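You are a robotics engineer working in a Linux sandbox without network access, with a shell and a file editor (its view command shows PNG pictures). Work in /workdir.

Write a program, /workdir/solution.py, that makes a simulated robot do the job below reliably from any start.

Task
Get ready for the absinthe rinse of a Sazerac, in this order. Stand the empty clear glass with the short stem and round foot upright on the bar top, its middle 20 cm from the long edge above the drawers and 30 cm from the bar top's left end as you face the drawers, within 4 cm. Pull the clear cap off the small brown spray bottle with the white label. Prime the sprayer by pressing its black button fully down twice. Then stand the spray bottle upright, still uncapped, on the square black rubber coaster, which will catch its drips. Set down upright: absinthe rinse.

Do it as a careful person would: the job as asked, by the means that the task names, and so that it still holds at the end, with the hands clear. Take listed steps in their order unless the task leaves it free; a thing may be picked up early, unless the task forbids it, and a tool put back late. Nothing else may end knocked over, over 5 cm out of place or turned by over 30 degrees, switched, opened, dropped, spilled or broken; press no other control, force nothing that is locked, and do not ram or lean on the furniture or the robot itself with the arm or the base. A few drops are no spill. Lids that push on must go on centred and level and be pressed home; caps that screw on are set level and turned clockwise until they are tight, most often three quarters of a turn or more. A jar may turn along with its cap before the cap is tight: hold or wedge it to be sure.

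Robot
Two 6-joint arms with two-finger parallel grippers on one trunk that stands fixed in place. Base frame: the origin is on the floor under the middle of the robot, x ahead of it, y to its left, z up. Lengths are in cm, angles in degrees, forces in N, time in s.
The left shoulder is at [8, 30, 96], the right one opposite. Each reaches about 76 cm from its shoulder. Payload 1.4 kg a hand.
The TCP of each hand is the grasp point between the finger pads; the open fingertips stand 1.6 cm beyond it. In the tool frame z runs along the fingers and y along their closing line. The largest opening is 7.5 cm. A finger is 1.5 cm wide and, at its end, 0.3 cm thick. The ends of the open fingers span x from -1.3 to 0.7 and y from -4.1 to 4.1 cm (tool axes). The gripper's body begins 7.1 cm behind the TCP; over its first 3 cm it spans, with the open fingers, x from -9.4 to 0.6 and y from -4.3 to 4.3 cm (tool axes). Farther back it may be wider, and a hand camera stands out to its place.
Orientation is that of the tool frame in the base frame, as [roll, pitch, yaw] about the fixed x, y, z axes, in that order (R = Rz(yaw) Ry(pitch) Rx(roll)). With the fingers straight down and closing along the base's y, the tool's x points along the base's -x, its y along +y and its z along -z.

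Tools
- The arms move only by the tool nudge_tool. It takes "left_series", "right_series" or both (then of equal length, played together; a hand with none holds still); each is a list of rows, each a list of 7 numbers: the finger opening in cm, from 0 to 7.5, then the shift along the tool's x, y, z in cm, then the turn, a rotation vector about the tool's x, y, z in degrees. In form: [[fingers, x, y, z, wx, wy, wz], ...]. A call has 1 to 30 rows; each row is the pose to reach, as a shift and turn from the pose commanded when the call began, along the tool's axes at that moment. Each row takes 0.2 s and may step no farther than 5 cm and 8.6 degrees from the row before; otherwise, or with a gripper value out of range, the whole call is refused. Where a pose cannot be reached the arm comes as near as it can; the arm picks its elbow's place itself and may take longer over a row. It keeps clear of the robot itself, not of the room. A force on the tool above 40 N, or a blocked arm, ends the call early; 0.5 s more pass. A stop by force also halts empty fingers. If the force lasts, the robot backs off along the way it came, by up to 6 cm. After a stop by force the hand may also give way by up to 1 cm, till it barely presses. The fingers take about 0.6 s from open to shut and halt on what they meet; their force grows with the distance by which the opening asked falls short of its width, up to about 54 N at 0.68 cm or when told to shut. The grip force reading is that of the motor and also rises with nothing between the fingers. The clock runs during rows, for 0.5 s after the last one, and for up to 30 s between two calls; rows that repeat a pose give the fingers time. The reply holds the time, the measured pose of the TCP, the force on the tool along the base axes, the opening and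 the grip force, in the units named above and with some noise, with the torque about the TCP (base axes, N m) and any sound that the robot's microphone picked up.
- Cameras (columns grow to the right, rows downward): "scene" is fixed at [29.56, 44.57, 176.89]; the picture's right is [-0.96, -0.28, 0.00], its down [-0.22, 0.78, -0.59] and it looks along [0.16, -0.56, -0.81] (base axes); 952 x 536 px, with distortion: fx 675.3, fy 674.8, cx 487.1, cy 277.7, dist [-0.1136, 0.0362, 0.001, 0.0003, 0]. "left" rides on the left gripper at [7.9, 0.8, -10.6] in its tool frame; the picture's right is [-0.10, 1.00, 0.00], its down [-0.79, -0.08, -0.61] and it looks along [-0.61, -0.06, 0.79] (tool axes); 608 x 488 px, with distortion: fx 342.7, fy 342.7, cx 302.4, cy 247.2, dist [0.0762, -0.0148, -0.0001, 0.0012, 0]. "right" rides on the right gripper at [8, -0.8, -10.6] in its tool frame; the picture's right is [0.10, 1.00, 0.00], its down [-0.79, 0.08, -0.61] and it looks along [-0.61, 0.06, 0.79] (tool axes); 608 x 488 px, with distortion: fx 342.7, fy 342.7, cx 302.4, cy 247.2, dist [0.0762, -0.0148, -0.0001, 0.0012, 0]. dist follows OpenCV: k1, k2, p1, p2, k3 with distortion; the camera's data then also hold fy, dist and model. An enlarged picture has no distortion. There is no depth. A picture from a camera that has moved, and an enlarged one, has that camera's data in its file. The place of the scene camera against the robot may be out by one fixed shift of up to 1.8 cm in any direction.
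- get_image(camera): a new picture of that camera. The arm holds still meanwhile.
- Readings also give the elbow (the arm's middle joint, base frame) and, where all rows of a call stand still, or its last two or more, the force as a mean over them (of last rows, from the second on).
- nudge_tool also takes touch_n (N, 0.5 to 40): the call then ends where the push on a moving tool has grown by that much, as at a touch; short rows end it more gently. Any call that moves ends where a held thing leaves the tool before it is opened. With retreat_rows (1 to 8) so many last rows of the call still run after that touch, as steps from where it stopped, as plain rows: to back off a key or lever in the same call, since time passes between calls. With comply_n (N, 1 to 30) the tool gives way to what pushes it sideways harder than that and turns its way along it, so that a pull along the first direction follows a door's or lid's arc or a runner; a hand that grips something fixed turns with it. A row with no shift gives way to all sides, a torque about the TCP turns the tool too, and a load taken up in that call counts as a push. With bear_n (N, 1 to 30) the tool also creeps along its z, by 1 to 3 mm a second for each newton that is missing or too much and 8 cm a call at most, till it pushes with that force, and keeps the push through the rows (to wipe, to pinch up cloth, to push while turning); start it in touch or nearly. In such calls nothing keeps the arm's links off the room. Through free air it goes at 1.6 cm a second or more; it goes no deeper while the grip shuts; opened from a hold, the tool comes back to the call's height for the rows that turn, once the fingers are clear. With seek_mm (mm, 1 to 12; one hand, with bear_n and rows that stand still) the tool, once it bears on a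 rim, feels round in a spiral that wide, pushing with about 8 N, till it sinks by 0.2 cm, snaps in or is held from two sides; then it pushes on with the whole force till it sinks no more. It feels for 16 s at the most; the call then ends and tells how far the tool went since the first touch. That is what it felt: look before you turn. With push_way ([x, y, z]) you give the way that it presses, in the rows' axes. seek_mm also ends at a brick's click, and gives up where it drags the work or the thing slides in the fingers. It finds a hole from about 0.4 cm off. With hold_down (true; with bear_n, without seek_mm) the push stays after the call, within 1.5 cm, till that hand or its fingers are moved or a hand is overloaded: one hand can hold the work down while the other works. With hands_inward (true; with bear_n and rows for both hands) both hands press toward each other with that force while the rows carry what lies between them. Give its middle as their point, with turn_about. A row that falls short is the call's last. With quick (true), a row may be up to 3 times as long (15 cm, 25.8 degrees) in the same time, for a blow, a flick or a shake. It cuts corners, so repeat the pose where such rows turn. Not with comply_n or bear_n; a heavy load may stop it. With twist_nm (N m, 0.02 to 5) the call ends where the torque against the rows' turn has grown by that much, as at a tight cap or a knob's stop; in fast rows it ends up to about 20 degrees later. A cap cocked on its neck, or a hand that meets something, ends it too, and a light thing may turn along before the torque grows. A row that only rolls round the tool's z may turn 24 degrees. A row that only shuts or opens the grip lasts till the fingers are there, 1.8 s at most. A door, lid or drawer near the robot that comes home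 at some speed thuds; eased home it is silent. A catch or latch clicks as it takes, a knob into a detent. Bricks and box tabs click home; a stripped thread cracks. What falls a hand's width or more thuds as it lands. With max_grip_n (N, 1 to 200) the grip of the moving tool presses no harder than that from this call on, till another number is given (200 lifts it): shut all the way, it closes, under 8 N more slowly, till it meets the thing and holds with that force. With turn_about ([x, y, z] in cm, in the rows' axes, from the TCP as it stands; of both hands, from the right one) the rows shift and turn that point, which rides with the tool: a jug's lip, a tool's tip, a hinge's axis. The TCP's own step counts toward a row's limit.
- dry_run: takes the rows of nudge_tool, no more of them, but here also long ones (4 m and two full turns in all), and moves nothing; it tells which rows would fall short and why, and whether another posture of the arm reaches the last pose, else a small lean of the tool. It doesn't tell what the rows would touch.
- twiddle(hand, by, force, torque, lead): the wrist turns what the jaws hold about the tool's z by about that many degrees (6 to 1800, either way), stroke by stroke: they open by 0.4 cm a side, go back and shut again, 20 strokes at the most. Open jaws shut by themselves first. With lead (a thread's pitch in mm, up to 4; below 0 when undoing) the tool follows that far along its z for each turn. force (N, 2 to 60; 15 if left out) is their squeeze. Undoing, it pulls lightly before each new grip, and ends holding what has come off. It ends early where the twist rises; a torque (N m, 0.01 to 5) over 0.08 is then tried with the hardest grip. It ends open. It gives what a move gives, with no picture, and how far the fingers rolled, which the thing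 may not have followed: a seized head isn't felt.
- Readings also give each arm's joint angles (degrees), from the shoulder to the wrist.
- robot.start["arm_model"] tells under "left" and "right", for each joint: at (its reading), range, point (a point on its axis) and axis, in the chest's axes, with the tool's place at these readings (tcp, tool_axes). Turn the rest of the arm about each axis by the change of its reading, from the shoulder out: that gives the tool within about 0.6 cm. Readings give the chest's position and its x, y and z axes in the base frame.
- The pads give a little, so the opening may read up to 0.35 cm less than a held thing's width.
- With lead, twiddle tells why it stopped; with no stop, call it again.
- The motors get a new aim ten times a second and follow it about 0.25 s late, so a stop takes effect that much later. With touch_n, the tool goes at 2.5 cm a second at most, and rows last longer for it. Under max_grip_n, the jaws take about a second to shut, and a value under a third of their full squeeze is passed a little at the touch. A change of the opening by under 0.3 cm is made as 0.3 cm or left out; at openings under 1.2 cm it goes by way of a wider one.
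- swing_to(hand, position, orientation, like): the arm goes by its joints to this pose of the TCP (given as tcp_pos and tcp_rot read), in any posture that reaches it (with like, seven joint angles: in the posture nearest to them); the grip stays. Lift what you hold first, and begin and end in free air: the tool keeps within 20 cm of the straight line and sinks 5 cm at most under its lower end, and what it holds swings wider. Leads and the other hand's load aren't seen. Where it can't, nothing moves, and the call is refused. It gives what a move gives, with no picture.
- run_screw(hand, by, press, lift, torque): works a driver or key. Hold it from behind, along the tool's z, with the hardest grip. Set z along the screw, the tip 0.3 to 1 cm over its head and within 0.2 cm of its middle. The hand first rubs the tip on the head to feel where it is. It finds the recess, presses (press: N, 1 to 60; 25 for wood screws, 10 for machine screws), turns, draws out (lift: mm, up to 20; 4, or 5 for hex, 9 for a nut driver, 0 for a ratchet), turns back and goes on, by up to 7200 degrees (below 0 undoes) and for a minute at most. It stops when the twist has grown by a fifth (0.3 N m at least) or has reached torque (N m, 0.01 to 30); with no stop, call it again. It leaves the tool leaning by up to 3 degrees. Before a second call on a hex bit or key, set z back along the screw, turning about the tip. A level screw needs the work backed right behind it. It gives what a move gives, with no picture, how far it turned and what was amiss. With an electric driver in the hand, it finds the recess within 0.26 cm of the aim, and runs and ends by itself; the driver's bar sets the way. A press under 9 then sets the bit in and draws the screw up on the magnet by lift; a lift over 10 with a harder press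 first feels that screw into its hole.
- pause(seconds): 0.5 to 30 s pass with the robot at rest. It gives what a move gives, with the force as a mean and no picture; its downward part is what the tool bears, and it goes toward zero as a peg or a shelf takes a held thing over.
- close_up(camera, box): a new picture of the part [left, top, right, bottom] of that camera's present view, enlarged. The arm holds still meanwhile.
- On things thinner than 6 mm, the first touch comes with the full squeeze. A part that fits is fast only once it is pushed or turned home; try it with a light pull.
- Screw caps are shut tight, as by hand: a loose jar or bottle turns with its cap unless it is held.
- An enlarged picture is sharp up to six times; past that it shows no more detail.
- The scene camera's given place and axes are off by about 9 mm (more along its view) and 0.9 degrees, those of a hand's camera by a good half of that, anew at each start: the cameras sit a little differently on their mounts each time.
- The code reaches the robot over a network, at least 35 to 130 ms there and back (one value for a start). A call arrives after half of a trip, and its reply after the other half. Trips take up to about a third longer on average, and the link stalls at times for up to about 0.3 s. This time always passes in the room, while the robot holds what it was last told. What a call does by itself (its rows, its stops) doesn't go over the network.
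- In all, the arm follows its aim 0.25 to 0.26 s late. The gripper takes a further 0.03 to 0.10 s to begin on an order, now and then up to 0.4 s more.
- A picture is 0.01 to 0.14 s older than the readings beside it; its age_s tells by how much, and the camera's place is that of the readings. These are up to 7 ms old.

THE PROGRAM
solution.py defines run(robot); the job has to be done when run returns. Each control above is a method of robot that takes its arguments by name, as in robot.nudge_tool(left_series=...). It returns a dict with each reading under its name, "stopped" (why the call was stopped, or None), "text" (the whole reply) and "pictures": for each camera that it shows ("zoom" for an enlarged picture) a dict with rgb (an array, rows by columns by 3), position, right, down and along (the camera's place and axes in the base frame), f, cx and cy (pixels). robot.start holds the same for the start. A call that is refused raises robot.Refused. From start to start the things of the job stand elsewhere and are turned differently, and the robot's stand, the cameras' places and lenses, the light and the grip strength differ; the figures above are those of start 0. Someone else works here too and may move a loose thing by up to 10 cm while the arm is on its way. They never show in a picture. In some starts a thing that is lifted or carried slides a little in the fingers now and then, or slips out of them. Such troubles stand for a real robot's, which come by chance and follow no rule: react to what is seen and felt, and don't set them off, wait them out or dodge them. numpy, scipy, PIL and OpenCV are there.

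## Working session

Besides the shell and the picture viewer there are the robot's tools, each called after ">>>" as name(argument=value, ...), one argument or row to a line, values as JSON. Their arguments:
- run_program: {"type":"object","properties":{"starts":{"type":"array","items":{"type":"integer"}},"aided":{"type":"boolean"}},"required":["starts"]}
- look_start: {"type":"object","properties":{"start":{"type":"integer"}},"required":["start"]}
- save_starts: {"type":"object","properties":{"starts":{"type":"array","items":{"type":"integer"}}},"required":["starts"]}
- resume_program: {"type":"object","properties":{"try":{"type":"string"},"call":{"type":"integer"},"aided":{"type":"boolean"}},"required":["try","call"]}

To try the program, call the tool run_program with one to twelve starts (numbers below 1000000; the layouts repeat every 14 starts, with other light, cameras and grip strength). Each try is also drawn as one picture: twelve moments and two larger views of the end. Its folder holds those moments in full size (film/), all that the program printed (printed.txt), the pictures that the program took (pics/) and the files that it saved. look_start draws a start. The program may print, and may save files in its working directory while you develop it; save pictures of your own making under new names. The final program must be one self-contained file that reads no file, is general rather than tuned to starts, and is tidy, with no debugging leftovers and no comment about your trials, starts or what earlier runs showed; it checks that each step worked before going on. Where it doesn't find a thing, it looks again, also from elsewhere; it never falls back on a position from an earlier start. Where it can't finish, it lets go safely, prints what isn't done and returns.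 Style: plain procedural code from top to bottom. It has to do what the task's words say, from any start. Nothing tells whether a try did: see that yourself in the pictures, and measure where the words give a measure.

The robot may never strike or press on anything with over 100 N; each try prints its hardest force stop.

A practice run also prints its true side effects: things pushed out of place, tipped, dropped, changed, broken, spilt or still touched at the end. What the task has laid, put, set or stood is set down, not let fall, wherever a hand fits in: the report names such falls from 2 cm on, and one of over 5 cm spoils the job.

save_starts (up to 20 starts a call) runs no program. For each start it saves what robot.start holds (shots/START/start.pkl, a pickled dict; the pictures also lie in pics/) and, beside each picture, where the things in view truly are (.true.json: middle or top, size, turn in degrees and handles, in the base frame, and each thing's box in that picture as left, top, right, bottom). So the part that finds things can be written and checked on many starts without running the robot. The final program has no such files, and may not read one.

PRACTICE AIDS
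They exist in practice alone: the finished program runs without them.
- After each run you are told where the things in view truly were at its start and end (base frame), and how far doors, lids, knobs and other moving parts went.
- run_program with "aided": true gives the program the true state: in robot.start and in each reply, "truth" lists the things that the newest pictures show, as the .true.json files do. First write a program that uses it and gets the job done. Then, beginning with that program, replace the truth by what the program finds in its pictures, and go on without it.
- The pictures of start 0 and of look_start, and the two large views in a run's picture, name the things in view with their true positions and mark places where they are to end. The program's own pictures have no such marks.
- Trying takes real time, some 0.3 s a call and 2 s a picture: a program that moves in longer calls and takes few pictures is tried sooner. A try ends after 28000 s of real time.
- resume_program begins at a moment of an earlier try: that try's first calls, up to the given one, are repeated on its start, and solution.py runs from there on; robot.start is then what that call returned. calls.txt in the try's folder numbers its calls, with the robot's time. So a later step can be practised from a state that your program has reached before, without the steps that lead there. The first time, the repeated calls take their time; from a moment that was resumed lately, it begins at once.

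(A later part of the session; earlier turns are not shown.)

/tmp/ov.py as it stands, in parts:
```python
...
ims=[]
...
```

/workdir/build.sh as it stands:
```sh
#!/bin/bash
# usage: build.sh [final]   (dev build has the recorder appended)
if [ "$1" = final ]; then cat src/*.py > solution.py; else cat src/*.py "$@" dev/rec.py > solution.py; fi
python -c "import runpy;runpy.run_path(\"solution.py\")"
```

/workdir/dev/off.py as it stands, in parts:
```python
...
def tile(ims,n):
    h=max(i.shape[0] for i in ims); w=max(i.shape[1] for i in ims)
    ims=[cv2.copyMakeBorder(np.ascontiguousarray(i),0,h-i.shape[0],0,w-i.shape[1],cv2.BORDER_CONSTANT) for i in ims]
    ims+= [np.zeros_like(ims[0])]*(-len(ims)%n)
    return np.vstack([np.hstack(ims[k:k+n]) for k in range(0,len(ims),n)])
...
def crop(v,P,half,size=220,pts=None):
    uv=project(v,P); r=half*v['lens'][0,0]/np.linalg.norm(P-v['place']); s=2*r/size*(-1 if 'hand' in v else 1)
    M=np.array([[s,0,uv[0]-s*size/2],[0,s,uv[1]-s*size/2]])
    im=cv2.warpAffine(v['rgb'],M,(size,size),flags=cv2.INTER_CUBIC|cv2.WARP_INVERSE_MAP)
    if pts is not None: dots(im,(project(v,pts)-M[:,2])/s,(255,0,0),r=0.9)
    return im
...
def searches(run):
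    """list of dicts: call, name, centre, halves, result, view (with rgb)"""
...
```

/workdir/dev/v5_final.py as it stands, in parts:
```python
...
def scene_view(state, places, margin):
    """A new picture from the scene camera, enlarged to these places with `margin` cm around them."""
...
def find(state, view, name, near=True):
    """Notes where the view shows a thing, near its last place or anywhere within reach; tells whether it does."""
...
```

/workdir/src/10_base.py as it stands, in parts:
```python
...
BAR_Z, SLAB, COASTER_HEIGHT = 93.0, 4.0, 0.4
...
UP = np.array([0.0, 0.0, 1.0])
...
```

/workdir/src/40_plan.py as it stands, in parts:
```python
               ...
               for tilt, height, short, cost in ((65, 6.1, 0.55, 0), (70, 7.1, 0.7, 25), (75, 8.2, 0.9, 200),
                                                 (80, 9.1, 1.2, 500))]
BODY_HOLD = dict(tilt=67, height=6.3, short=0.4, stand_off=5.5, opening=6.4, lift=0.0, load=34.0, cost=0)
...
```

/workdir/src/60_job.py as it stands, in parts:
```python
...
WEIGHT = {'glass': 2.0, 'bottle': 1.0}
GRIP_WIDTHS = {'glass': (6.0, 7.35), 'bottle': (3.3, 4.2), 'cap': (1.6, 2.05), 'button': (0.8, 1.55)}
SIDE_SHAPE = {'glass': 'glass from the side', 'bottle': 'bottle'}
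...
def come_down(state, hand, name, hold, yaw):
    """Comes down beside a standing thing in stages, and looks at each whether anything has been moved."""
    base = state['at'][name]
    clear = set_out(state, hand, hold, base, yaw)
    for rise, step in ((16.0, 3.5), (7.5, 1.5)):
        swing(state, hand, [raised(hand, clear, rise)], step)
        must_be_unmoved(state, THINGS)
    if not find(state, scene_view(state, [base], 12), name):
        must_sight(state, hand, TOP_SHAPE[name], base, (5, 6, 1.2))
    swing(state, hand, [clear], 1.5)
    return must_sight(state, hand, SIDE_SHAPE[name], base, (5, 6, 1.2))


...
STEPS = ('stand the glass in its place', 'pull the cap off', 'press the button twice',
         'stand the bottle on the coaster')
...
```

View /workdir/runs/025_start58/film.png

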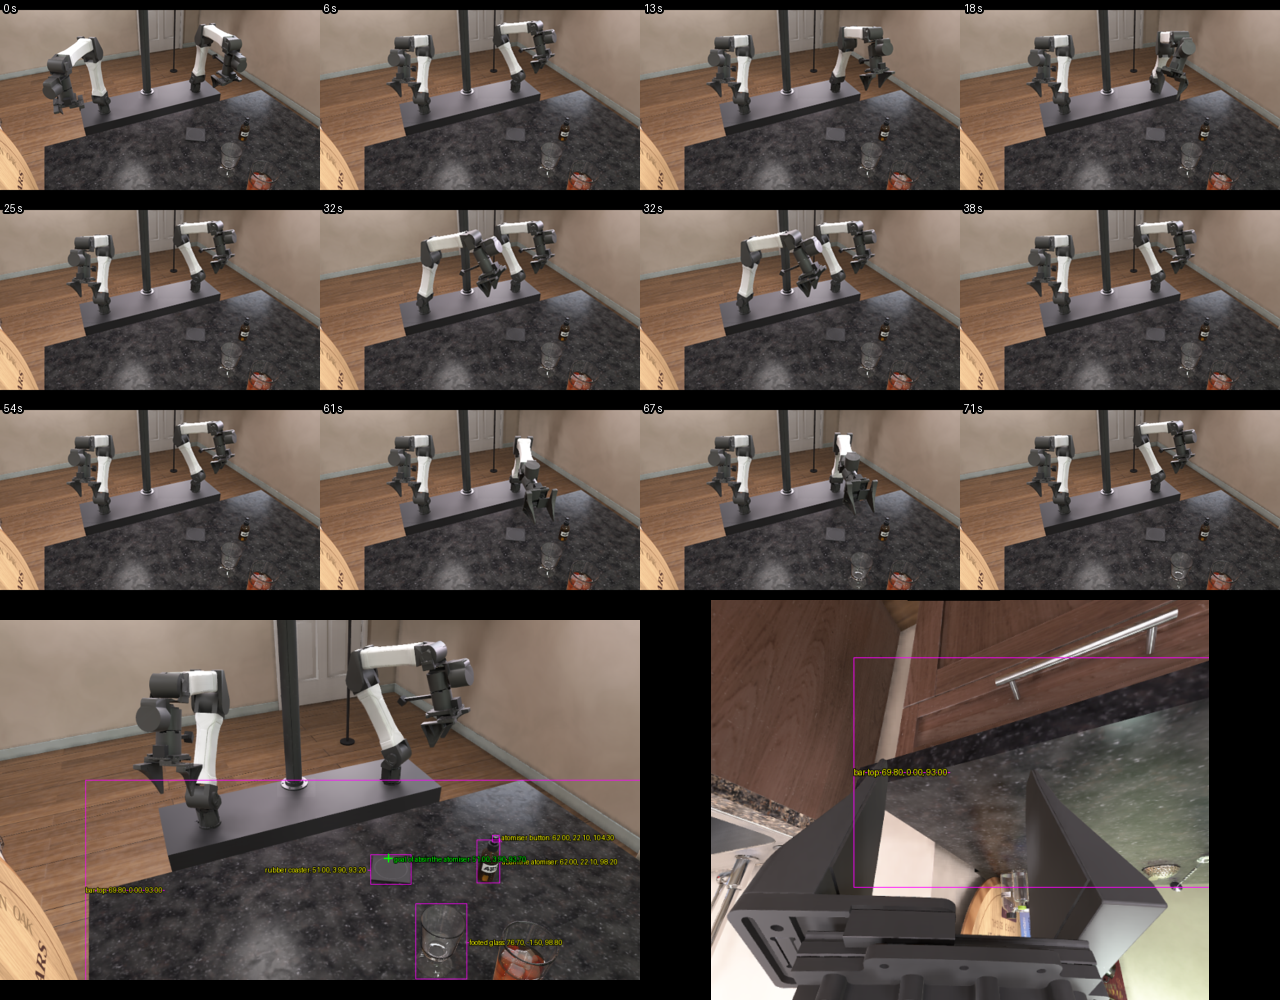

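```bash
cd /workdir; cat src/15_body.py src/50_look.py; grep -hE "set_grip 0 |foot_height|bear 2.5|bear -2" runs/025_start{57,62,67}/log.txt | cut -c1-150; cat dev/off.py | head -60
```

```text
# ---------------------------------------------------------------- the robot's body

FINGER_BALLS = np.array([(-0.1, 0.1, 0.8, 0.9), (-0.7, 0.3, -1.2, 1.5), (-1.0, 1.2, -3.6, 1.9),
                         (-4.0, 1.4, -4.3, 1.9), (-7.4, 1.4, -4.8, 2.0)])
PALM_BALLS = np.array([(-1.8, 2.3, -7.6, 2.8), (-1.8, -2.3, -7.6, 2.8), (-6.8, 2.3, -7.6, 2.8),
                       (-6.8, -2.3, -7.6, 2.8), (-4.35, 0, -12, 3.5), (-9.5, 0, -16.7, 3.8)])
CAMERA_BALLS = np.array([(1.0, 0, -12.2, 1.3), (3.6, 0, -12.2, 1.3), (6.2, 0, -12.2, 1.3), (9.1, 0, -12.2, 1.9)])


def body(state, hand, angles, opening=OPEN):
    """Centres and radii of balls that cover an arm with its hand, where they truly are at these joint readings."""
    angles = angles + joint_errors(state, hand, angles)
    tcp, axes, (shoulder, elbow, wrist, centre) = arm_frames(hand, angles)
    slope = np.radians(angles[..., 1:2] + angles[..., 2:3])
    knee = wrist - 24.5 * (np.sin(slope) * heading(angles[..., 0]) + np.cos(slope) * UP)
    finger = FINGER_BALLS + [0, opening / 2, 0, 0]
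    balls = np.vstack([finger, finger * [1, -1, 1, 1], PALM_BALLS, CAMERA_BALLS])
    links = [np.linspace(a, b, count, endpoint=False, axis=-2)
             for a, b, count in ((centre, wrist, 2), (wrist, knee, 6), (knee, elbow, 1), (elbow, shoulder, 5))]
    centres = np.concatenate([tcp[..., None, :] + balls[:, :3] @ axes.swapaxes(-1, -2), *links], -2)
    return centres, np.append(balls[:, 3], [3.8] * 14)


# ---------------------------------------------------------------- keeping track of things

SURVEY = ((30, 34, 110, 22, 0), (-5, 38, 110, 27, 0), (-42, 41, 110, 30, 0), (-25, 47, 113, 48, -30))
THINGS = ('glass', 'bottle', 'coaster')
SURE = {'glass': 0.4, 'bottle': 0.55, 'coaster': 0.4}
LIKELY = {'glass': 0.28, 'bottle': 0.4, 'coaster': 0.25}
CLOSE = {'glass from the side': 0.38, 'bottle': 0.45, 'sprayer': 0.3}
MOVED = 1.8


def park(state, hand):
    make_sure(state, hand)
    if not np.allclose(state['aim'][hand], PARKED[hand], atol=0.1):
        swing(state, hand, [PARKED[hand]])


def tour(state, hand):
    """Pictures of the bar top from one hand, from several sides."""
    set_grip(state, hand, OPEN)
    views = []
    for pose in SURVEY:
        move(state, hand, [polar_pose(hand, *pose)], 3.5)
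        views.append(hand_view(state, hand))
    park(state, hand)
    return views


def survey(state):
    """Calibrates cameras and arms against the bar top, and measures out the glass's place."""
    for hand in HANDS:
        park(state, hand)
    state['scene'] = scene_mosaic(state)
    views = []
    for hand in HANDS:
        own = tour(state, hand)
        fit_mount(state, hand, own)
        pairs = [match_stone(state['scene'], placed(state, view)) for view in own]
        if all(each is None for each in pairs):
            raise InterruptedError(f'the {hand} hand camera does not recognise the bar top')
        state['matched'] += [dict(view, pairs=each) for view, each in zip(own, pairs) if each is not None]
        views += own
    calibrate(state)
    stone = np.vstack([on_bar(state['scene'], view['pairs'][:, 2:]) for view in state['matched']])
    corner, yaw, seen = find_corner([state['scene']] + [placed(state, view) for view in views], stone)
    if seen < 15:
        raise InterruptedError('the corner of the bar top was not found')
    state['corner'], state['bar_yaw'] = corner, yaw
    state['goal'] = corner + 20 * heading(yaw) - 30 * heading(yaw + 90)


def hidden(state, view, point):
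    """Whether an arm stands between the camera and the point."""
    ray = (point - view['place']) / np.linalg.norm(point - view['place'])
    for hand in set(HANDS) - {view.get('hand')}:
        centres, radii = body(state, hand, read_angles(state, hand))
        if (np.linalg.norm(np.cross(centres - view['place'], ray), axis=1) < radii).any():
            return True
    return False


def find(state, view, name, near=True):
    """Notes where the view shows a thing, near its last place or anywhere within reach; tells whether it does."""
    last = state['at'].get(name)
    middle = state['corner'] + 25 * heading(state['bar_yaw']) - 55 * heading(state['bar_yaw'] + 90)
    centre, halves = (last, (12, 12, 0)) if near else (middle, (22, 52, 0))
    if name == 'coaster':
        place, score = search_coaster(view, centre, halves, state['at'])
    else:
        place, score = search(view, name, centre, halves, state['bar_yaw'])
    stayed = last is not None and np.linalg.norm(place - last) < MOVED
    found = score > (LIKELY if stayed else SURE)[name] and (stayed or not hidden(state, view, place + 3 * UP))
    if found:
        state['at'][name] = place
    return found


def lookout(state, hand, place):
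    """A picture of a place from a parked hand that rises to look over."""
    swing_angle = OUTWARD[hand] * bearing(place - ARM_BASE[hand])
    move(state, hand, [polar_pose(hand, swing_angle, 24, 116, 38)], 3.5)
    view = hand_view(state, hand)
    park(state, hand)
    return view


def look(state):
    """With both arms parked, finds the things afresh: from the scene camera, else from the hands."""
    missing = THINGS
    if state['at']:
        view = scene_view(state, [state['at'][name] for name in THINGS], 12)
        missing = [name for name in missing if not find(state, view, name)]
        for hand in HANDS:
            missing = [name for name in missing if not find(state, lookout(state, hand, state['at'][name]), name)]
    for hand in (None, *HANDS):
        if missing:
            for view in tour(state, hand) if hand else [scene_mosaic(state)]:
                missing = [name for name in missing if not find(state, view, name, near=False)]
    if missing:
        state['at'] = without(state['at'], *missing)
        raise RuntimeError(f'the {missing[0]} is nowhere to be seen as it should stand')


def unmoved(state, names):
    """While an arm is out, looks whether these things still stand where they were, as far as they are in sight."""
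    before = dict(state['at'])
    view = scene_view(state, [before[name] for name in names], 12)
    for name in names:
        find(state, view, name)
    return all(np.linalg.norm(state['at'][name] - before[name]) < MOVED for name in names)


def sight(state, hand, shape, expected, halves):
    """Where the foot of a thing close before the hand is, as that hand reckons; None if it is not there."""
    base, score = search(hand_view(state, hand), shape, expected, halves, true_pose(state, hand)[3])
    return base if score > CLOSE[shape] and np.linalg.norm(base - expected) < 3 else None
58 94s   set_grip 0 l err [ 0.06 -0.05  0.06] at [ 64.9  -5.3 102.5 -30.9  79.9] F [-6.1, 3.5, 0.1] w 7.23
59 95s   bear -2.0 l err [-0.01 -0.17  0.18] at [ 64.9  -5.4 102.6 -31.1  80.1] F [-6.1, 3.8, -1.7] w 7.23
62 97s   foot_height 2.17
65 100s   foot_height 2.96
68 104s   foot_height 1.74
71 107s   foot_height 1.74
74 111s   foot_height 2.11
76 114s   foot_height 2.55
78 118s   bear 2.5 l err [-0.07 -0.01 -0.44] at [ 56.   27.3 102.1 -53.5  79.3] F [-3.3, -0.4, 2.6] w 7.23
45 67s   set_grip 0 r err [-0.04 -0.06  0.09] at [57.8  1.5 99.5 30.9 67.1] F [-3.8, -3.0, 0.8] w 3.74
49 70s   foot_height 1.64
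52 73s   foot_height 2.08
55 77s   foot_height 2.26
57 80s   foot_height 2.18
59 84s   bear 2.5 r err [-0.15  0.03 -0.51] at [ 56.  -27.2  99.4   3.1  65.9] F [1.5, 2.1, 4.6] w 3.74
79 118s   set_grip 0 r err [0.04 0.02 0.08] at [ 71.9  -9.4 102.4  17.2  80.3] F [-3.9, -2.0, 0.6] w 7.24
80 119s   bear -2.0 r err [-0.01  0.02  0.22] at [ 71.9  -9.3 102.5  17.2  80.5] F [-8.6, -3.6, -3.5] w 7.24
83 121s   foot_height 1.68
86 124s   foot_height 1.20
88 127s   foot_height 2.96
90 132s   bear 2.5 r err [ 0.1   0.1  -0.22] at [ 67.8   5.6 102.4  29.9  80.7] F [2.6, 1.7, 3.8] w 7.24
112 168s   set_grip 0 l err [ 0.01 -0.04  0.12] at [ 68.1   7.1 102.5 -20.6  80.2] F [-4.1, 1.1, -0.6] w 7.31
113 170s   bear -2.0 l err [ 0.   -0.08  0.23] at [ 68.1   7.1 102.6 -20.7  80.3] F [1.1, 0.5, 0.5] w 7.31
116 172s   foot_height 1.45
119 175s   foot_height 2.29
121 180s   bear 2.5 l err [-0.21 -0.04 -0.48] at [ 67.   13.3 102.5 -15.2  79.4] F [1.1, -0.8, 4.7] w 7.31
48 72s   set_grip 0 r err [-0.02  0.01  0.12] at [57.6 -1.7 99.9 28.6 67.2] F [-3.8, -1.2, -0.4] w 3.73
52 75s   foot_height 1.75
55 78s   foot_height 1.74
58 83s   foot_height 2.25
60 87s   bear 2.5 r err [-0.16  0.01 -0.39] at [41.5 12.8 99.9 50.5 66.4] F [0.3, -1.7, 1.5] w 3.73
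84 127s   set_grip 0 r err [-0.02 -0.13 -0.31] at [ 72.9 -25.9 102.2   3.5  79.7] F [6.9, 1.6, -0.3] w 7.13
85 128s   bear -2.0 r err [-0.04 -0.02 -0.15] at [ 72.9 -25.8 102.3   3.5  80. ] F [5.9, -0.2, -3.0] w 7.13
88 130s   foot_height 2.37
91 133s   foot_height 2.92
94 137s   foot_height 1.90
97 140s   foot_height 2.36
100 145s   foot_height 3.00
102 149s   bear 2.5 r err [-0.25  0.2  -0.32] at [ 55.6   5.3 102.   35.8  79.9] F [-5.2, -4.5, 1.4] w 6.91
"""offline helpers: exec the src parts, replay logs"""
import glob,pickle,json,time,sys,os,re
import numpy as np, cv2
np.set_printoptions(suppress=True,linewidth=220,precision=2)
for _f in sorted(glob.glob('/workdir/src/*.py')): exec(compile(open(_f).read(),_f,'exec'))
def load(run):
    D=pickle.load(open(run+'/log.pkl','rb'))
    files=sorted(f for f in glob.glob(run+'/pics/*.png') if not os.path.basename(f).startswith('000'))
    k=0
    for name,kw,r in D['log']:
        for c,p in r['pictures'].items():
            assert c in files[k],(c,files[k]); p['file']=files[k]; k+=1
    return D
def with_rgb(r):
    return dict(r,pictures={c:dict(p,rgb=cv2.imread(p['file'])[:,:,::-1].copy()) for c,p in r['pictures'].items()})
class Replay:
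    class Refused(Exception): pass
    def __init__(s,run):
        D=load(run); s.start=D['start']; s.log=D['log']; s.i=0
    def __getattr__(s,name):
        def call(**kw):
            n,_,r=s.log[s.i]; assert n==name,(s.i,n,name); s.i+=1
            return with_rgb(r)
        return call
def truth(run):
    n=int(re.search(r'start(\d+)',run).group(1))%14
    T={}
    for c in ['scene','left','right']:
        for t in json.load(open(f'/workdir/shots/{n}/pics/000_{c}.true.json'))['things']: T.setdefault(t['name'],t)
    b=T['bar top']['top']
    return dict(glass=np.array(T['footed glass']['centre'][:2]),bottle=np.array(T['absinthe atomiser']['centre'][:2]),coaster=np.array(T['rubber coaster']['centre'][:2]),corner=np.array([b[0]-38,b[1]+63]))
def survey_replay(run):
    rb=Replay(run); S=new_state(rb); S['scene']=scene_mosaic(S); V=[]
    while rb.i<len(rb.log):
        n,kw,r=rb.log[rb.i]
        if n=='get_image': V.append(hand_view(S,kw['camera']))
        else: S['reply']=r; rb.i+=1
    return S,V
def dots(im,uv,col,s=1.0,r=1.0):
    for p in np.reshape(uv,(-1,2)):
        if np.abs(p).max()<1e4: cv2.circle(im,tuple(np.round((p*s+(s-1)/2)*16).astype(int)),int(r*16),col,-1,cv2.LINE_AA,4)
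def tile(ims,n):
    h=max(i.shape[0] for i in ims); w=max(i.shape[1] for i in ims)
    ims=[cv2.copyMakeBorder(np.ascontiguousarray(i),0,h-i.shape[0],0,w-i.shape[1],cv2.BORDER_CONSTANT) for i in ims]
    ims+= [np.zeros_like(ims[0])]*(-len(ims)%n)
    return np.vstack([np.hstack(ims[k:k+n]) for k in range(0,len(ims),n)])
def cached(name):
    S,V=pickle.load(open('/workdir/cache/'+name+'.pkl','rb')); return S,[placed(S,v) for v in V]
def names(): return [n[:-4] for n in sorted(os.listdir('/workdir/cache')) if n[0]=='0']
def crop(v,P,half,size=220,pts=None):
    uv=project(v,P); r=half*v['lens'][0,0]/np.linalg.norm(P-v['place']); s=2*r/size*(-1 if 'hand' in v else 1)
    M=np.array([[s,0,uv[0]-s*size/2],[0,s,uv[1]-s*size/2]])
    im=cv2.warpAffine(v['rgb'],M,(size,size),flags=cv2.INTER_CUBIC|cv2.WARP_INVERSE_MAP)
    if pts is not None: dots(im,(project(v,pts)-M[:,2])/s,(255,0,0),r=0.9)
    return im
def truth_in(S,name):
    R=turn(S['scene_error'][6]*UP); return {k:R@np.array([*p,93]) for k,p in truth(name).items()}
def sheet(run,pat,n=3,scale=1.0,out='pics/a.png'):
    fs=[f for p in pat for f in sorted(glob.glob(f'/workdir/runs/{run}/pics/{p}.png'))]; ims=[]
    for f in fs:
```

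```bash
cd /workdir && python3 - <<'E'
import re
p='src/40_plan.py'; s=open(p).read()
s=s.replace("""                                                 (80, 9.1, 1.2, 500))]""","""                                                 (80, 9.1, 1.2, 500), (83, 9.8, 2.3, 1000), (86, 10.4, 3.0, 2000))]""")
open(p,'w').write(s)
p='src/60_job.py'; s=open(p).read()
s=s.replace("'glass': (6.0, 7.35)","'glass': (6.0, 7.42)")
open(p,'w').write(s)
E
cat > dev/inject4.py <<'E'

# ---- practice only: first carry the glass to the edge of reach, then fetch it back; stop after the glass step
_survey, _to_do, _do_step = survey, to_do, do_step
def survey(state):
    _survey(state)
    state['real'], state['goal'] = state['goal'], np.array([77.5, 0.0, BAR_Z])
def to_do(state):
    if 'real' in state and 'glass' in state['at'] and np.linalg.norm(state['at']['glass'] - state['goal']) < 2: state['goal'] = state.pop('real')
    return _to_do(state)
def do_step(state, step):
    if step != STEPS[0]: raise RuntimeError('practice ends here')
    _do_step(state, step)
E
awk 'length>120' src/*.py; ./build.sh dev/inject4.py
```

```text
(no output)
```

>>> run_program(
  starts=[57,62,63],
)

```text
start 57: the program ran to its end; ended at 273 s after 167 calls; force stops 0; side effects: none; picture: runs/026_start57/film.png
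truly, at the start (base frame, cm): footed glass middle [61.6, 0.0, 98.8], turned -18.0 degrees; bar top top [74.8, -5.0, 93.0], turned -90.0 degrees; absinthe atomiser middle [53.9, 18.3, 98.2], turned -97.0 degrees; atomiser button middle [53.9, 18.3, 104.3], slid to -0.0 (shut 0.0, open 0.4); rubber coaster middle [44.9, 0.1, 93.2], turned 14.0 degrees; atomiser cap middle [53.9, 18.3, 104.1], turned -97.0 degrees; top left bar cupboard drawer middle [62.1, 25.0, 77.7], slid to 0.0 (shut 0.0, open 45.5)
truly, at the end (base frame, cm): footed glass middle [57.0, 25.9, 98.8], turned -123.0 degrees; bar top top [74.8, -5.0, 93.0], turned -90.0 degrees; absinthe atomiser middle [53.9, 18.3, 98.2], turned -97.0 degrees; atomiser button middle [53.9, 18.3, 104.3], slid to -0.0 (shut 0.0, open 0.4); rubber coaster middle [44.9, 0.1, 93.2], turned 14.0 degrees; atomiser cap middle [53.9, 18.3, 104.1], turned -97.0 degrees
truly, parts that move: atomiser button slides from 0 (shut) to 4 (open) mm: -0 at the start, -0 to -0 on the way, -0 at the end; top left bar cupboard drawer slides from 0 (shut) to 455 (open) mm: 0 at the start, 0 to 0 on the way, 0 at the end; right bar cupboard drawer slides from 0 (shut) to 455 (open) mm: 0 at the start, 0 to 0 on the way, 0 at the end
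167 273s Not done: pull the cap off; press the button twice; stand the bottle on the coaster.

start 62: the program ran to its end; ended at 204 s after 133 calls; force stops 0; side effects: none; picture: runs/026_start62/film.png
truly, at the start (base frame, cm): footed glass middle [73.6, -5.5, 98.8], turned -172.0 degrees; bar top top [84.8, -15.0, 93.0], turned -90.0 degrees; absinthe atomiser middle [57.9, 4.2, 98.2], turned -127.0 degrees; atomiser button middle [57.9, 4.2, 104.3], slid to -0.0 (shut 0.0, open 0.4); rubber coaster middle [57.8, -8.5, 93.2], turned 118.0 degrees; atomiser cap middle [57.9, 4.2, 104.1], turned -127.0 degrees; top left bar cupboard drawer middle [72.1, 15.0, 77.7], slid to 0.0 (shut 0.0, open 45.5); second left bar cupboard drawer middle [72.1, 15.0, 63.4], slid to 0.0 (shut 0.0, open 45.5)
truly, at the end (base frame, cm): footed glass middle [66.2, 16.2, 98.8], turned -130.0 degrees; bar top top [84.8, -15.0, 93.0], turned -90.0 degrees; absinthe atomiser middle [51.8, 3.0, 98.3], turned -125.0 degrees; atomiser button middle [51.8, 3.0, 104.3], slid to -0.0 (shut 0.0, open 0.4); rubber coaster middle [57.8, -8.5, 93.2], turned 118.0 degrees
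truly, parts that move: atomiser button slides from 0 (shut) to 4 (open) mm: -0 at the start, -0 to -0 on the way, -0 at the end; top left bar cupboard drawer slides from 0 (shut) to 455 (open) mm: 0 at the start, 0 to 0 on the way, 0 at the end; second left bar cupboard drawer slides from 0 (shut) to 455 (open) mm: 0 at the start, 0 to 0 on the way, 0 at the end; right bar cupboard drawer slides from 0 (shut) to 455 (open) mm: 0 at the start, 0 to 0 on the way, 0 at the end
133 204s Not done: pull the cap off; press the button twice; stand the bottle on the coaster.

start 63: the program ran to its end; ended at 624 s after 300 calls; force stops 0; side effects: none; picture: runs/026_start63/film.png
truly, at the start (base frame, cm): footed glass middle [66.5, -11.0, 98.8], turned 172.0 degrees; bar top top [74.8, -15.0, 93.0], turned -90.0 degrees; absinthe atomiser middle [53.3, -1.0, 98.2], turned 172.0 degrees; atomiser button middle [53.3, -1.0, 104.3], slid to -0.0 (shut 0.0, open 0.4); rubber coaster middle [49.7, -15.9, 93.2], turned -117.0 degrees; atomiser cap middle [53.3, -1.0, 104.1], turned 172.0 degrees; top left bar cupboard drawer middle [62.1, 15.0, 77.7], slid to 0.0 (shut 0.0, open 45.5)
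truly, at the end (base frame, cm): footed glass middle [78.1, -1.3, 98.8], turned -160.0 degrees; bar top top [74.8, -15.0, 93.0], turned -90.0 degrees; absinthe atomiser middle [53.3, -1.0, 98.2], turned 172.0 degrees; atomiser button middle [53.3, -1.0, 104.3], slid to -0.0 (shut 0.0, open 0.4); rubber coaster middle [49.7, -15.9, 93.2], turned -117.0 degrees
truly, parts that move: atomiser button slides from 0 (shut) to 4 (open) mm: -0 at the start, -0 to -0 on the way, -0 at the end; top left bar cupboard drawer slides from 0 (shut) to 455 (open) mm: 0 at the start, 0 to 0 on the way, 0 at the end; right bar cupboard drawer slides from 0 (shut) to 455 (open) mm: 0 at the start, 0 to 0 on the way, 0 at the end
300 624s Not done: stand the glass in its place; pull the cap off; press the button twice; stand the bottle on the coaster.
```

```bash
cd /workdir; for r in 57 62 63; do echo == $r; grep -E "carry |anew|Giving|set_grip 0 |bear 2.5|near" runs/026_start$r/log.txt | cut -c1-135 | head -24; done
```

```text
== 57
32 37s carry glass right t86 [61.06  0.27] y28 -> [77.5  0. ] y22
46 72s Beginning the step anew: the robot stopped in row 1 (right hand): the held thing left the tool; the commanded pose is now the me
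55 86s carry glass right t86 [61.63  1.86] y49 -> [77.5  0. ] y22
70 114s   set_grip 0 r err [-0.03 -0.04  0.02] at [ 59.9  -0.1 103.7  49.8  86.1] F [-4.1, -2.4, -0.3] w 7.1
82 130s   bear 2.5 r err [ 0.11 -0.18 -0.03] at [ 74.8  -1.5 103.8  22.2  86.1] F [11.2, 5.3, 3.4] w 7.07
88 144s carry glass right t83 [77.08 -0.33] y22 -> [67.45 -0.65] y25
111 182s   set_grip 0 r err [ 0.02 -0.02  0.26] at [ 75.   -1.1 103.3  22.7  83.2] F [-1.8, 0.1, -0.4] w 6.99
121 196s   bear 2.5 r err [-0.11  0.06 -0.46] at [ 65.3  -1.6 103.   25.9  82.7] F [-4.9, -3.0, 3.7] w 6.97
127 208s carry glass left t65 [67.1 -0.7] y-26 -> [56.6 26.2] y-64
143 237s   set_grip 0 l err [-0.14  0.06 -0.04] at [ 66.3  -0.6  99.3 -26.6  64.5] F [0.4, 0.2, -0.3] w 6.76
161 260s   bear 2.5 l err [-0.1   0.07 -0.37] at [ 56.   26.7  99.1 -64.9  65. ] F [-0.2, -0.4, 1.3] w 6.76
167 273s Giving up: practice ends here.
== 62
32 38s carry glass right t86 [73.42 -9.  ] y17 -> [77.5  0. ] y32
50 71s   set_grip 0 r err [ 0.08 -0.1   0.11] at [ 70.3  -9.8 103.8  17.2  86.2] F [-0.3, 0.1, -0.7] w 6.93
58 84s   bear 2.5 r err [-0.06  0.07  0.41] at [ 74.7  -1.8 104.4  32.6  86.6] F [6.5, 3.6, 4.3] w 6.93
68 102s carry bottle right t67 [58.29  1.61] y31 -> [52.3   1.04] y33
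81 126s   set_grip 0 r err [0.01 0.06 0.16] at [57.8  1.8 99.6 31.4 67.1] F [-1.6, -1.1, 0.4] w 3.74
90 136s   bear 2.5 r err [-0.25  0.12 -0.39] at [51.7  1.  99.5 34.3 66.4] F [-6.2, -4.1, 0.9] w 3.74
96 147s carry glass left t83 [75.83  0.98] y-32 -> [68.07 13.1 ] y-15
114 176s   set_grip 0 l err [0.03 0.08 0.14] at [ 74.    2.1 103.2 -32.7  83.2] F [2.7, -0.2, 0.3] w 7.03
127 193s   bear 2.5 l err [-0.16  0.01 -0.4 ] at [ 65.7  13.8 102.6 -15.2  81.8] F [-1.7, 0.7, 2.8] w 7.03
133 204s Giving up: practice ends here.
== 63
32 36s carry glass right t86 [ 66.34 -11.17] y27 -> [77.5  0. ] y32
46 69s   set_grip 0 r err [0.03 0.07 0.1 ] at [ 63.2 -12.4 103.5  27.5  86. ] F [-5.7, -1.3, 0.1] w 6.86
61 89s   bear 2.5 r err [-0.03  0.02 -0.04] at [ 74.7  -1.7 103.5  32.3  87. ] F [-1.6, -1.0, 1.7] w 6.86
67 103s carry glass left t86 [77.52 -0.22] y-22 -> [57.29 16.1 ] y-45
84 134s Beginning the step anew: the robot stopped in row 1 (left hand): the held thing left the tool; the commanded pose is now the me
96 157s carry glass right t86 [77.96 -1.51] y21 -> [57.29 16.1 ] y21
103 173s Beginning the step anew: the right hand does not see the glass from the side where it should be.
109 186s carry glass right t86 [77.84 -1.45] y31 -> [57.29 16.1 ] y21
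116 202s Beginning the step anew: the right hand does not see the glass from the side where it should be.
122 216s carry glass right t86 [77.87 -1.42] y31 -> [57.29 16.1 ] y21
129 232s Beginning the step anew: the right hand does not see the glass from the side where it should be.
135 245s carry glass right t86 [77.87 -1.51] y31 -> [57.29 16.1 ] y21
142 261s Beginning the step anew: the right hand does not see the glass from the side where it should be.
148 274s carry glass left t86 [77.66 -1.54] y-23 -> [57.29 16.1 ] y-45
155 291s Beginning the step anew: the left hand does not see the glass from the side where it should be.
161 304s carry glass right t86 [77.9  -1.51] y11 -> [57.29 16.1 ] y21
168 320s Beginning the step anew: the right hand does not see the glass from the side where it should be.
174 334s carry glass right t86 [77.9  -1.57] y31 -> [57.29 16.1 ] y21
181 350s Beginning the step anew: the right hand does not see the glass from the side where it should be.
187 363s carry glass right t86 [78.23 -1.57] y11 -> [57.29 16.1 ] y21
194 379s Beginning the step anew: the right hand does not see the glass from the side where it should be.
200 393s carry glass right t86 [77.84 -1.63] y31 -> [57.29 16.1 ] y21
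207 409s Beginning the step anew: the right hand does not see the glass from the side where it should be.
213 422s carry glass left t86 [77.69 -1.45] y-23 -> [57.29 16.1 ] y-45
```

```bash
cd /workdir && echo == 57; awk '$1>=40 && $1<=50' runs/026_start57/log.txt | cut -c1-170; echo == 63; awk '$1>=72 && $1<=104' runs/026_start63/log.txt | grep -v coaster | cut -c1-170; cat dev/show.py; ls runs/026_start63/pics | sed -n 30,60p | tr '\n' ' '
```

```text
== 57
40 63s   search right glass from the side [61.1  0.2 93.1] d [ 0.   -0.07  0.09] s 0.52 tool [ 9.62  0.02 11.02]
41 66s   move r err [-0.03 -0.15 -0.03] at [ 55.9  -2.7 103.5  28.8  85.9] F [-4.0, -2.8, -0.1] w 7.49
43 67s   search right glass from the side [61.2  0.2 93.2] d [ 0.15 -0.02  0.12] s 0.53 tool [ 9.8  -0.05  6.6 ]
44 69s   move r err [ 0.08 -0.01  0.02] at [ 58.7  -1.3 103.6  28.7  86.3] F [-5.0, -4.0, -0.8] w 7.49
44 69s   go_in r err [ 0.08 -0.01  0.02] at [ 58.7  -1.3 103.6  28.7  86.3] F [-5.0, -4.0, -0.8] w 7.49
45 69s   search right glass from the side [61.2  0.1 93.3] d [-0.04 -0.06  0.06] s 0.57 tool [10.15  0.04  3.53]
46 72s    !! {'stopped': 'stopped in row 1 (right hand): the held thing left the tool; the commanded pose is now the measured one'} 
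46 72s Beginning the step anew: the robot stopped in row 1 (right hand): the held thing left the tool; the commanded pose is now the measured one.
50 76s   set_grip 7.5 r err [-0.01  0.03  0.05] at [ 58.7  -1.2 103.8  28.9  86.3] F [-0.2, -0.4, 0.5] w 7.46
== 63
72 119s   search scene glass [77.6 -0.2 93. ] d [ 0.06 -0.03  0.  ] s 0.35
72 119s   search scene bottle [53.3 -1.1 93. ] d [0. 0. 0.] s 0.86
73 119s   search scene glass [77.6 -0.2 93. ] d [0.   0.06 0.  ] s 0.30
75 122s   search left glass from the side [77.7 -0.4 93.2] d [ 0.16 -0.23  0.24] s 0.59 tool [10.43 -0.26 10.98]
76 126s   move l err [-0.04  0.03  0.19] at [ 72.3   1.8 103.8 -23.   86.4] F [-14.8, 6.9, -1.8] w 7.51
78 126s   search left glass from the side [77.6 -0.4 93.2] d [-0.12  0.02 -0.03] s 0.62 tool [10.09  0.01  6.36]
79 130s   move l err [-0.06 -0.06  0.21] at [ 74.7   0.7 103.8 -23.   86. ] F [-6.0, 2.7, -0.4] w 7.51
82 132s   go_in l err [ 0.05 -0.02  0.11] at [ 74.8   0.7 103.7 -23.   86.2] F [1.1, -0.8, 0.2] w 7.51
83 132s   search left glass from the side [77.5 -0.4 93.3] d [-0.03  0.01  0.06] s 0.65 tool [10.23 -0.03  3.59]
84 134s    !! {'stopped': 'stopped in row 1 (left hand): the held thing left the tool; the commanded pose is now the measured one'} 
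84 134s Beginning the step anew: the robot stopped in row 1 (left hand): the held thing left the tool; the commanded pose is now the measured one.
86 137s   set_grip 7.5 l err [0.05 0.06 0.02] at [ 74.9   0.7 103.8 -22.6  86.7] F [1.5, -0.2, -0.4] w 7.51
87 141s   move l err [ 0.1   0.03 -0.68] at [ 68.4   3.5 103.5 -22.8  85.4] F [6.2, -2.8, 0.8] w 7.48
92 151s look 
93 151s   search scene glass [78.1 -1.5 93. ] d [ 0.53 -1.38  0.  ] s 0.28
93 151s   search scene bottle [53.3 -1.1 93. ] d [0. 0. 0.] s 0.88
96 157s   search left glass [78.  -1.5 93. ] d [ 0.38 -1.35  0.  ] s 0.57
96 157s carry glass right t86 [77.96 -1.51] y21 -> [57.29 16.1 ] y21
96 157s come_down 
96 157s come_down right glass t86 y21
99 170s   search scene glass [78.1 -1.5 93. ] d [ 0.12 -0.03  0.  ] s 0.26
99 170s   search scene bottle [53.3 -1.1 93. ] d [0.03 0.03 0.  ] s 0.88
101 173s   search scene glass [78.1 -1.5 93. ] d [ 0.12 -0.03  0.  ] s 0.29
101 173s   search scene bottle [53.3 -1.1 93. ] d [-0.   -0.03  0.  ] s 0.89
102 173s   search scene glass [78.1 -1.5 93. ] d [0. 0. 0.] s 0.27
103 173s   search right glass from the side [79.8 -1.5 93.1] d [ 1.82 -0.03  0.06] s 0.11 tool [16.77 -0.55 16.05]
103 173s Beginning the step anew: the right hand does not see the glass from the side where it should be.
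"""show.py RUN:CALL ... hand sightings with their fitted outline"""
exec(open('/workdir/dev/off.py').read())
ims=[]; C={}
for a in sys.argv[1:]:
    run,call=a.split(':')
    if run not in C: C[run]=searches(run)
    s=min((s for s in C[run] if 'hand' in s['view'] and s['name']!='coaster'),key=lambda s:abs(s['call']-int(call)))
    v=s['view']; im=v['rgb'].copy(); b=s['result'][0]
    dots(im,project(v,outline(v,SHAPES[s['name']]['edges'],b[None])[0]),(255,0,0),r=1.3)
    im=(255*(im/255.)**.7).astype(np.uint8)[::-1,::-1,::-1].copy(); cv2.putText(im,'%s %d %.2f'%(run,s['call'],s['result'][1]),(5,22),0,.7,(0,255,255),2); ims.append(cv2.resize(im,None,fx=.7,fy=.7,interpolation=cv2.INTER_AREA))
cv2.imwrite('/workdir/pics/a.png',tile(ims,3))
031_right.png 034_zoom.json 034_zoom.png 035_zoom.json 035_zoom.png 036_zoom.json 036_zoom.png 037_zoom.json 037_zoom.png 041_zoom.json 041_zoom.png 044_zoom.json 044_zoom.png 045_zoom.json 045_zoom.png 047_right.json 047_right.png 050_right.json 050_right.png 053_right.json 053_right.png 058_zoom.json 058_zoom.png 059_right.json 059_right.png 061_zoom.json 061_zoom.png 063_right.json 063_right.png 070_right.json 070_right.png 
```

```bash
cd /workdir && cat src/30_find.py | sed -n 1,110p; cat > /tmp/a.py <<'E'
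exec(open('/workdir/dev/off.py').read())
R=searches('026_start63'); ims=[]
for s in R:
    if 'glass' in s['name'] and s['call'] in (78,83,93,96,102,103):
        v=s['view']; b=s['result'][0]
        im=v['rgb'][::-1,::-1].copy() if 'hand' in v else crop(v,b+5*UP,12,488)
        im=(255*(im/255.)**.7).astype(np.uint8)[:,:,::-1].copy(); cv2.putText(im,'%d %.2f'%(s['call'],s['result'][1]),(5,22),0,.7,(0,255,255),2); ims.append(cv2.resize(im,None,fx=.7,fy=.7,interpolation=cv2.INTER_AREA))
cv2.imwrite('/workdir/pics/a.png',tile(ims,3))
E
python3 /tmp/a.py
```

```text
# ---------------------------------------------------------------- finding things

def wall(*profile):
    """Points up both sides of a round thing's outline: radius, height, slope, and 1 or -1 for the side."""
    rows = []
    for (r0, z0), (r1, z1) in zip(profile, profile[1:]):
        count = max(1, round(np.hypot(r1 - r0, z1 - z0) / 0.55))
        rows += [(r0 + share * (r1 - r0), z0 + share * (z1 - z0), (r1 - r0) / (z1 - z0), side)
                 for share in (np.arange(count) + 0.5) / count for side in (1, -1)]
    return rows


def ring(radius, height, half_arc, count):
    """Points on a level circle: radius, height, angle from the viewer's side, and 0."""
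    return [(radius, height, half_arc * (2 * (k + 0.5) / count - 1), 0) for k in range(count)]


def flanks(radius, heights):
    return [(radius, height, angle, 0) for height in heights for angle in (-90, 90)]


# A shape: points on its edges, and contrasts as (channel, weight, points with more of it, points with less).
# A contrast with a weight below zero speaks against the thing: the empty glass holds no drink.
BROWN, LIGHT = 0, 1
SHAPES = {
    'glass': {
        'edges': wall((3.08, 5.2), (3.75, 11.2)) + ring(3.72, 11.48, 180, 32) + ring(3.38, 0.2, 110, 12)
        + ring(2.75, 5.1, 70, 6),
        'contrasts': [(LIGHT, 0.15, flanks(2.4, (6, 7.5, 9, 10.5)), flanks(4.6, (6, 7.5, 9, 10.5))),
                      (BROWN, -0.3, flanks(1.5, (3, 5, 7)), flanks(5.5, (3, 5, 7)))]},
    'glass from the side': {
        'edges': wall((3.3, 0.2), (2.4, 0.8), (1.35, 1.4)) + wall((1.2, 1.7), (1.2, 2.65))
        + wall((1.55, 2.85), (2.35, 3.45), (2.8, 4.2), (3.05, 5.1), (3.75, 11.2)) + ring(3.72, 11.5, 180, 24)
        + ring(3.3, 0.0, 80, 8) + ring(1.2, 2.7, 70, 4),
        'contrasts': [(LIGHT, 0.25, flanks(2.6, (5.7, 5.9)), flanks(2.6, (4.7,)) + flanks(2.0, (3.6,)))]},
    'bottle': {
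        'edges': wall((1.92, 0.5), (1.93, 6.9), (1.72, 7.4), (1.15, 8.0)) + wall((1.14, 8.5), (1.14, 9.95))
        + ring(1.96, 3.15, 80, 8) + ring(1.96, 5.38, 80, 8) + ring(1.12, 8.4, 70, 5) + ring(1.08, 10.05, 70, 5)
        + ring(1.82, 0.02, 60, 4),
        'contrasts': [(BROWN, 0.15, flanks(1.1, (1.2, 2.2, 6.3, 7.0)), flanks(2.8, (1.2, 2.2, 6.3, 7.0))),
                      (BROWN, 0.1, ring(1.9, 7.0, 50, 3), ring(1.1, 9.2, 50, 3)),
                      (LIGHT, 0.3, ring(2.0, 3.6, 85, 6) + ring(2.0, 4.95, 85, 6),
                       ring(1.9, 2.5, 85, 6) + ring(1.9, 6.0, 85, 6))]},
    'sprayer': {
        'edges': wall((1.9, 6.3), (1.9, 6.9), (1.7, 7.4), (1.15, 8.0)) + wall((1.14, 8.5), (1.14, 9.95))
        + wall((0.74, 10.15), (0.74, 10.45)) + wall((0.66, 10.95), (0.66, 11.35), (0.66, 11.75))
        + ring(1.12, 8.4, 70, 5) + ring(1.08, 10.05, 70, 5) + ring(0.62, 11.8, 70, 4) + ring(0.66, 10.85, 60, 3),
        'contrasts': [(BROWN, 0.25, flanks(1.3, (6.3, 7.0)), flanks(2.4, (6.3, 7.0))),
                      (BROWN, 0.1, ring(1.9, 7.0, 50, 3), ring(1.1, 9.2, 50, 3))]}}


def outline(view, rows, bases):
    """Points and tangents of a round thing as the view would see it, standing at each of `bases`."""
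    radius, height, slope, side = np.array(rows).T
    to_camera = (view['place'] - bases)[:, None]
    grazing = (radius - slope * (height - to_camera[..., 2])) / np.hypot(to_camera[..., 0], to_camera[..., 1])
    angle = np.where(side == 0, slope, side * np.degrees(np.arccos(np.clip(grazing, -1, 1))))
    out = heading(bearing(to_camera) + angle)
    tangents = np.where((side == 0)[:, None], out[..., [1, 0, 2]] * [-1, 1, 0], slope[:, None] * out + UP)
    return bases[:, None] + radius[:, None] * out + height[:, None] * UP, tangents


def fields(view, blur_cm, near):
    """Edge and colour fields of a view, smoothed over about `blur_cm` for things at `near`."""
    sigma = np.clip(blur_cm * view['lens'][0, 0] / np.linalg.norm(near - view['place']), 0.7, 5.0)
    level = np.log(blur(view['rgb'].astype(np.float32), sigma + 0.5) + 10)
    return edge_field(view['rgb'], sigma), np.stack([level[..., 0] - level[..., 2], level.mean(2)], 2)


def likeness(view, field, name, bases):
    """How well the picture fits the thing standing at each of `bases`."""
    edges, colours = field
    score = edge_support(view, edges, *outline(view, SHAPES[name]['edges'], bases)).mean(1)
    for channel, weight, *probes in SHAPES[name]['contrasts']:
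        more, less = (sample(colours, project(view, outline(view, rows, bases)[0]), np.nan)[..., channel]
                      for rows in probes)
        contrast = np.clip(np.nan_to_num(more - less) / 0.3, -1, 1).mean(1)
        score += weight * (contrast if weight > 0 else np.maximum(contrast, 0))
    return score


def search(view, name, centre, halves, yaw=0.0):
    """The best place for a round thing within `halves` (along `yaw`, across, up) of `centre`, and how well it fits.

    The likeliest places are refined from coarse to fine; of two that fit alike, the one nearer `centre` wins."""
    axes, shifts, spans = turn(yaw * UP), np.zeros((1, 3)), halves
    for step, blur_cm, keep in ((0.36, 0.22, 60), (0.12, 0.08, 15), (0.03, 0.04, 1)):
        field = fields(view, blur_cm, centre + axes @ shifts[0])
        shifts = np.unique((shifts[:, None] + grid(np.zeros(3), spans, [step] * 3)).reshape(-1, 3).round(2), axis=0)
        scores = likeness(view, field, name, centre + shifts @ axes.T)
        best = np.argsort(0.05 * ((shifts / np.maximum(halves, 0.1)) ** 2).sum(1) - scores)[:keep]
        shifts, spans = shifts[best], np.minimum(halves, 0.75 * step)
    return centre + axes @ shifts[0], scores[best[0]]


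def search_coaster(view, centre, halves, things):
    """Finds the coaster by its thin light ring on an otherwise plain face, where `things` do not hide it."""
    spans = [middle + np.arange(-half - 4.5, half + 4.5, 0.1) for middle, half in zip(centre[:2], halves)]
    points = np.stack(np.meshgrid(*spans, [BAR_Z + COASTER_HEIGHT], indexing='ij'), -1)[:, :, 0]
    grey = sample(blur(log_grey(view['rgb']), 0.6), project(view, points), np.nan)
    detail = np.nan_to_num(np.clip(blur(grey, 1.0) - blur(grey, 3.0), -0.04, 0.04))
    rays = (view['place'] - points) / (view['place'][2] - BAR_Z)
    for name in things.keys() & HEIGHT.keys():
        for height in np.arange(0, HEIGHT[name], 2.0):
            detail[np.linalg.norm((points + height * rays - things[name])[..., :2], axis=2) < RADIUS[name] + 0.5] = 0
    radius = np.hypot(*np.mgrid[-43:44, -43:44]).astype(np.float32) / 10
    disc, line = (radius < 4.2).astype(np.float32), np.exp(-((radius - 3.7) / 0.12) ** 2)
    line = (line - blur(line, 3.0)) * disc
```

View /workdir/pics/a.png

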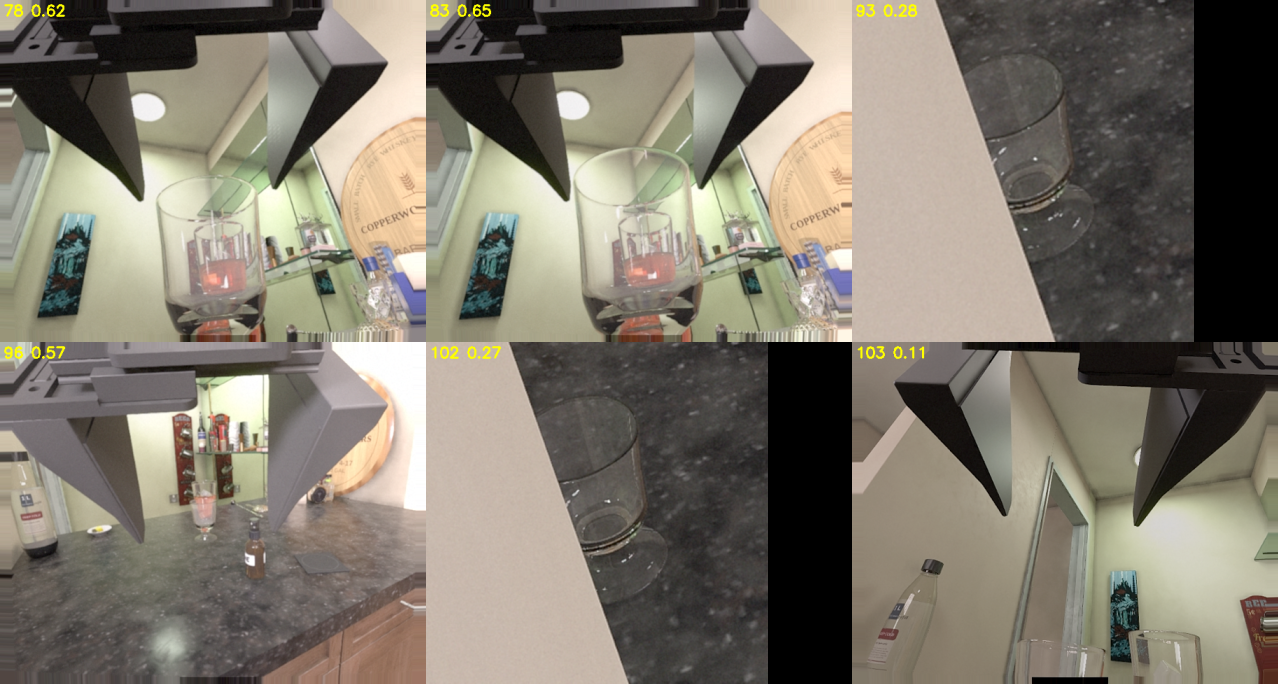

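```bash
cd /workdir && python3 - <<'E'
p='src/40_plan.py'; s=open(p).read()
s=s.replace("(83, 9.8, 2.3, 1000), (86, 10.4, 3.0, 2000))]","(83, 9.8, 2.1, 1000), (86, 10.4, 2.6, 2000))]")
open(p,'w').write(s)
p='src/60_job.py'; s=open(p).read()
old='''    """Comes down beside a standing thing in stages, and looks at each whether anything has been moved."""
'''
new='''    """Comes down beside a standing thing in stages, and looks at each whether anything has been moved.

    From above the thing may be out of sight: where a hand has turned back in vain before, it goes on down."""
'''
assert old in s; s=s.replace(old,new)
old='''    if not find(state, scene_view(state, [base], 12), name):
'''
new='''    turned_back = any(np.linalg.norm(base - place) < 1 for _, place, _ in state['failed'])
    if not (turned_back or find(state, scene_view(state, [base], 12), name)):
'''
assert old in s; s=s.replace(old,new)
open(p,'w').write(s)
E
sed -i 's/77.5, 0.0/77.2, 0.0/' dev/inject4.py; awk 'length>120' src/*.py; ./build.sh dev/inject4.py
```

```text
(no output)
```

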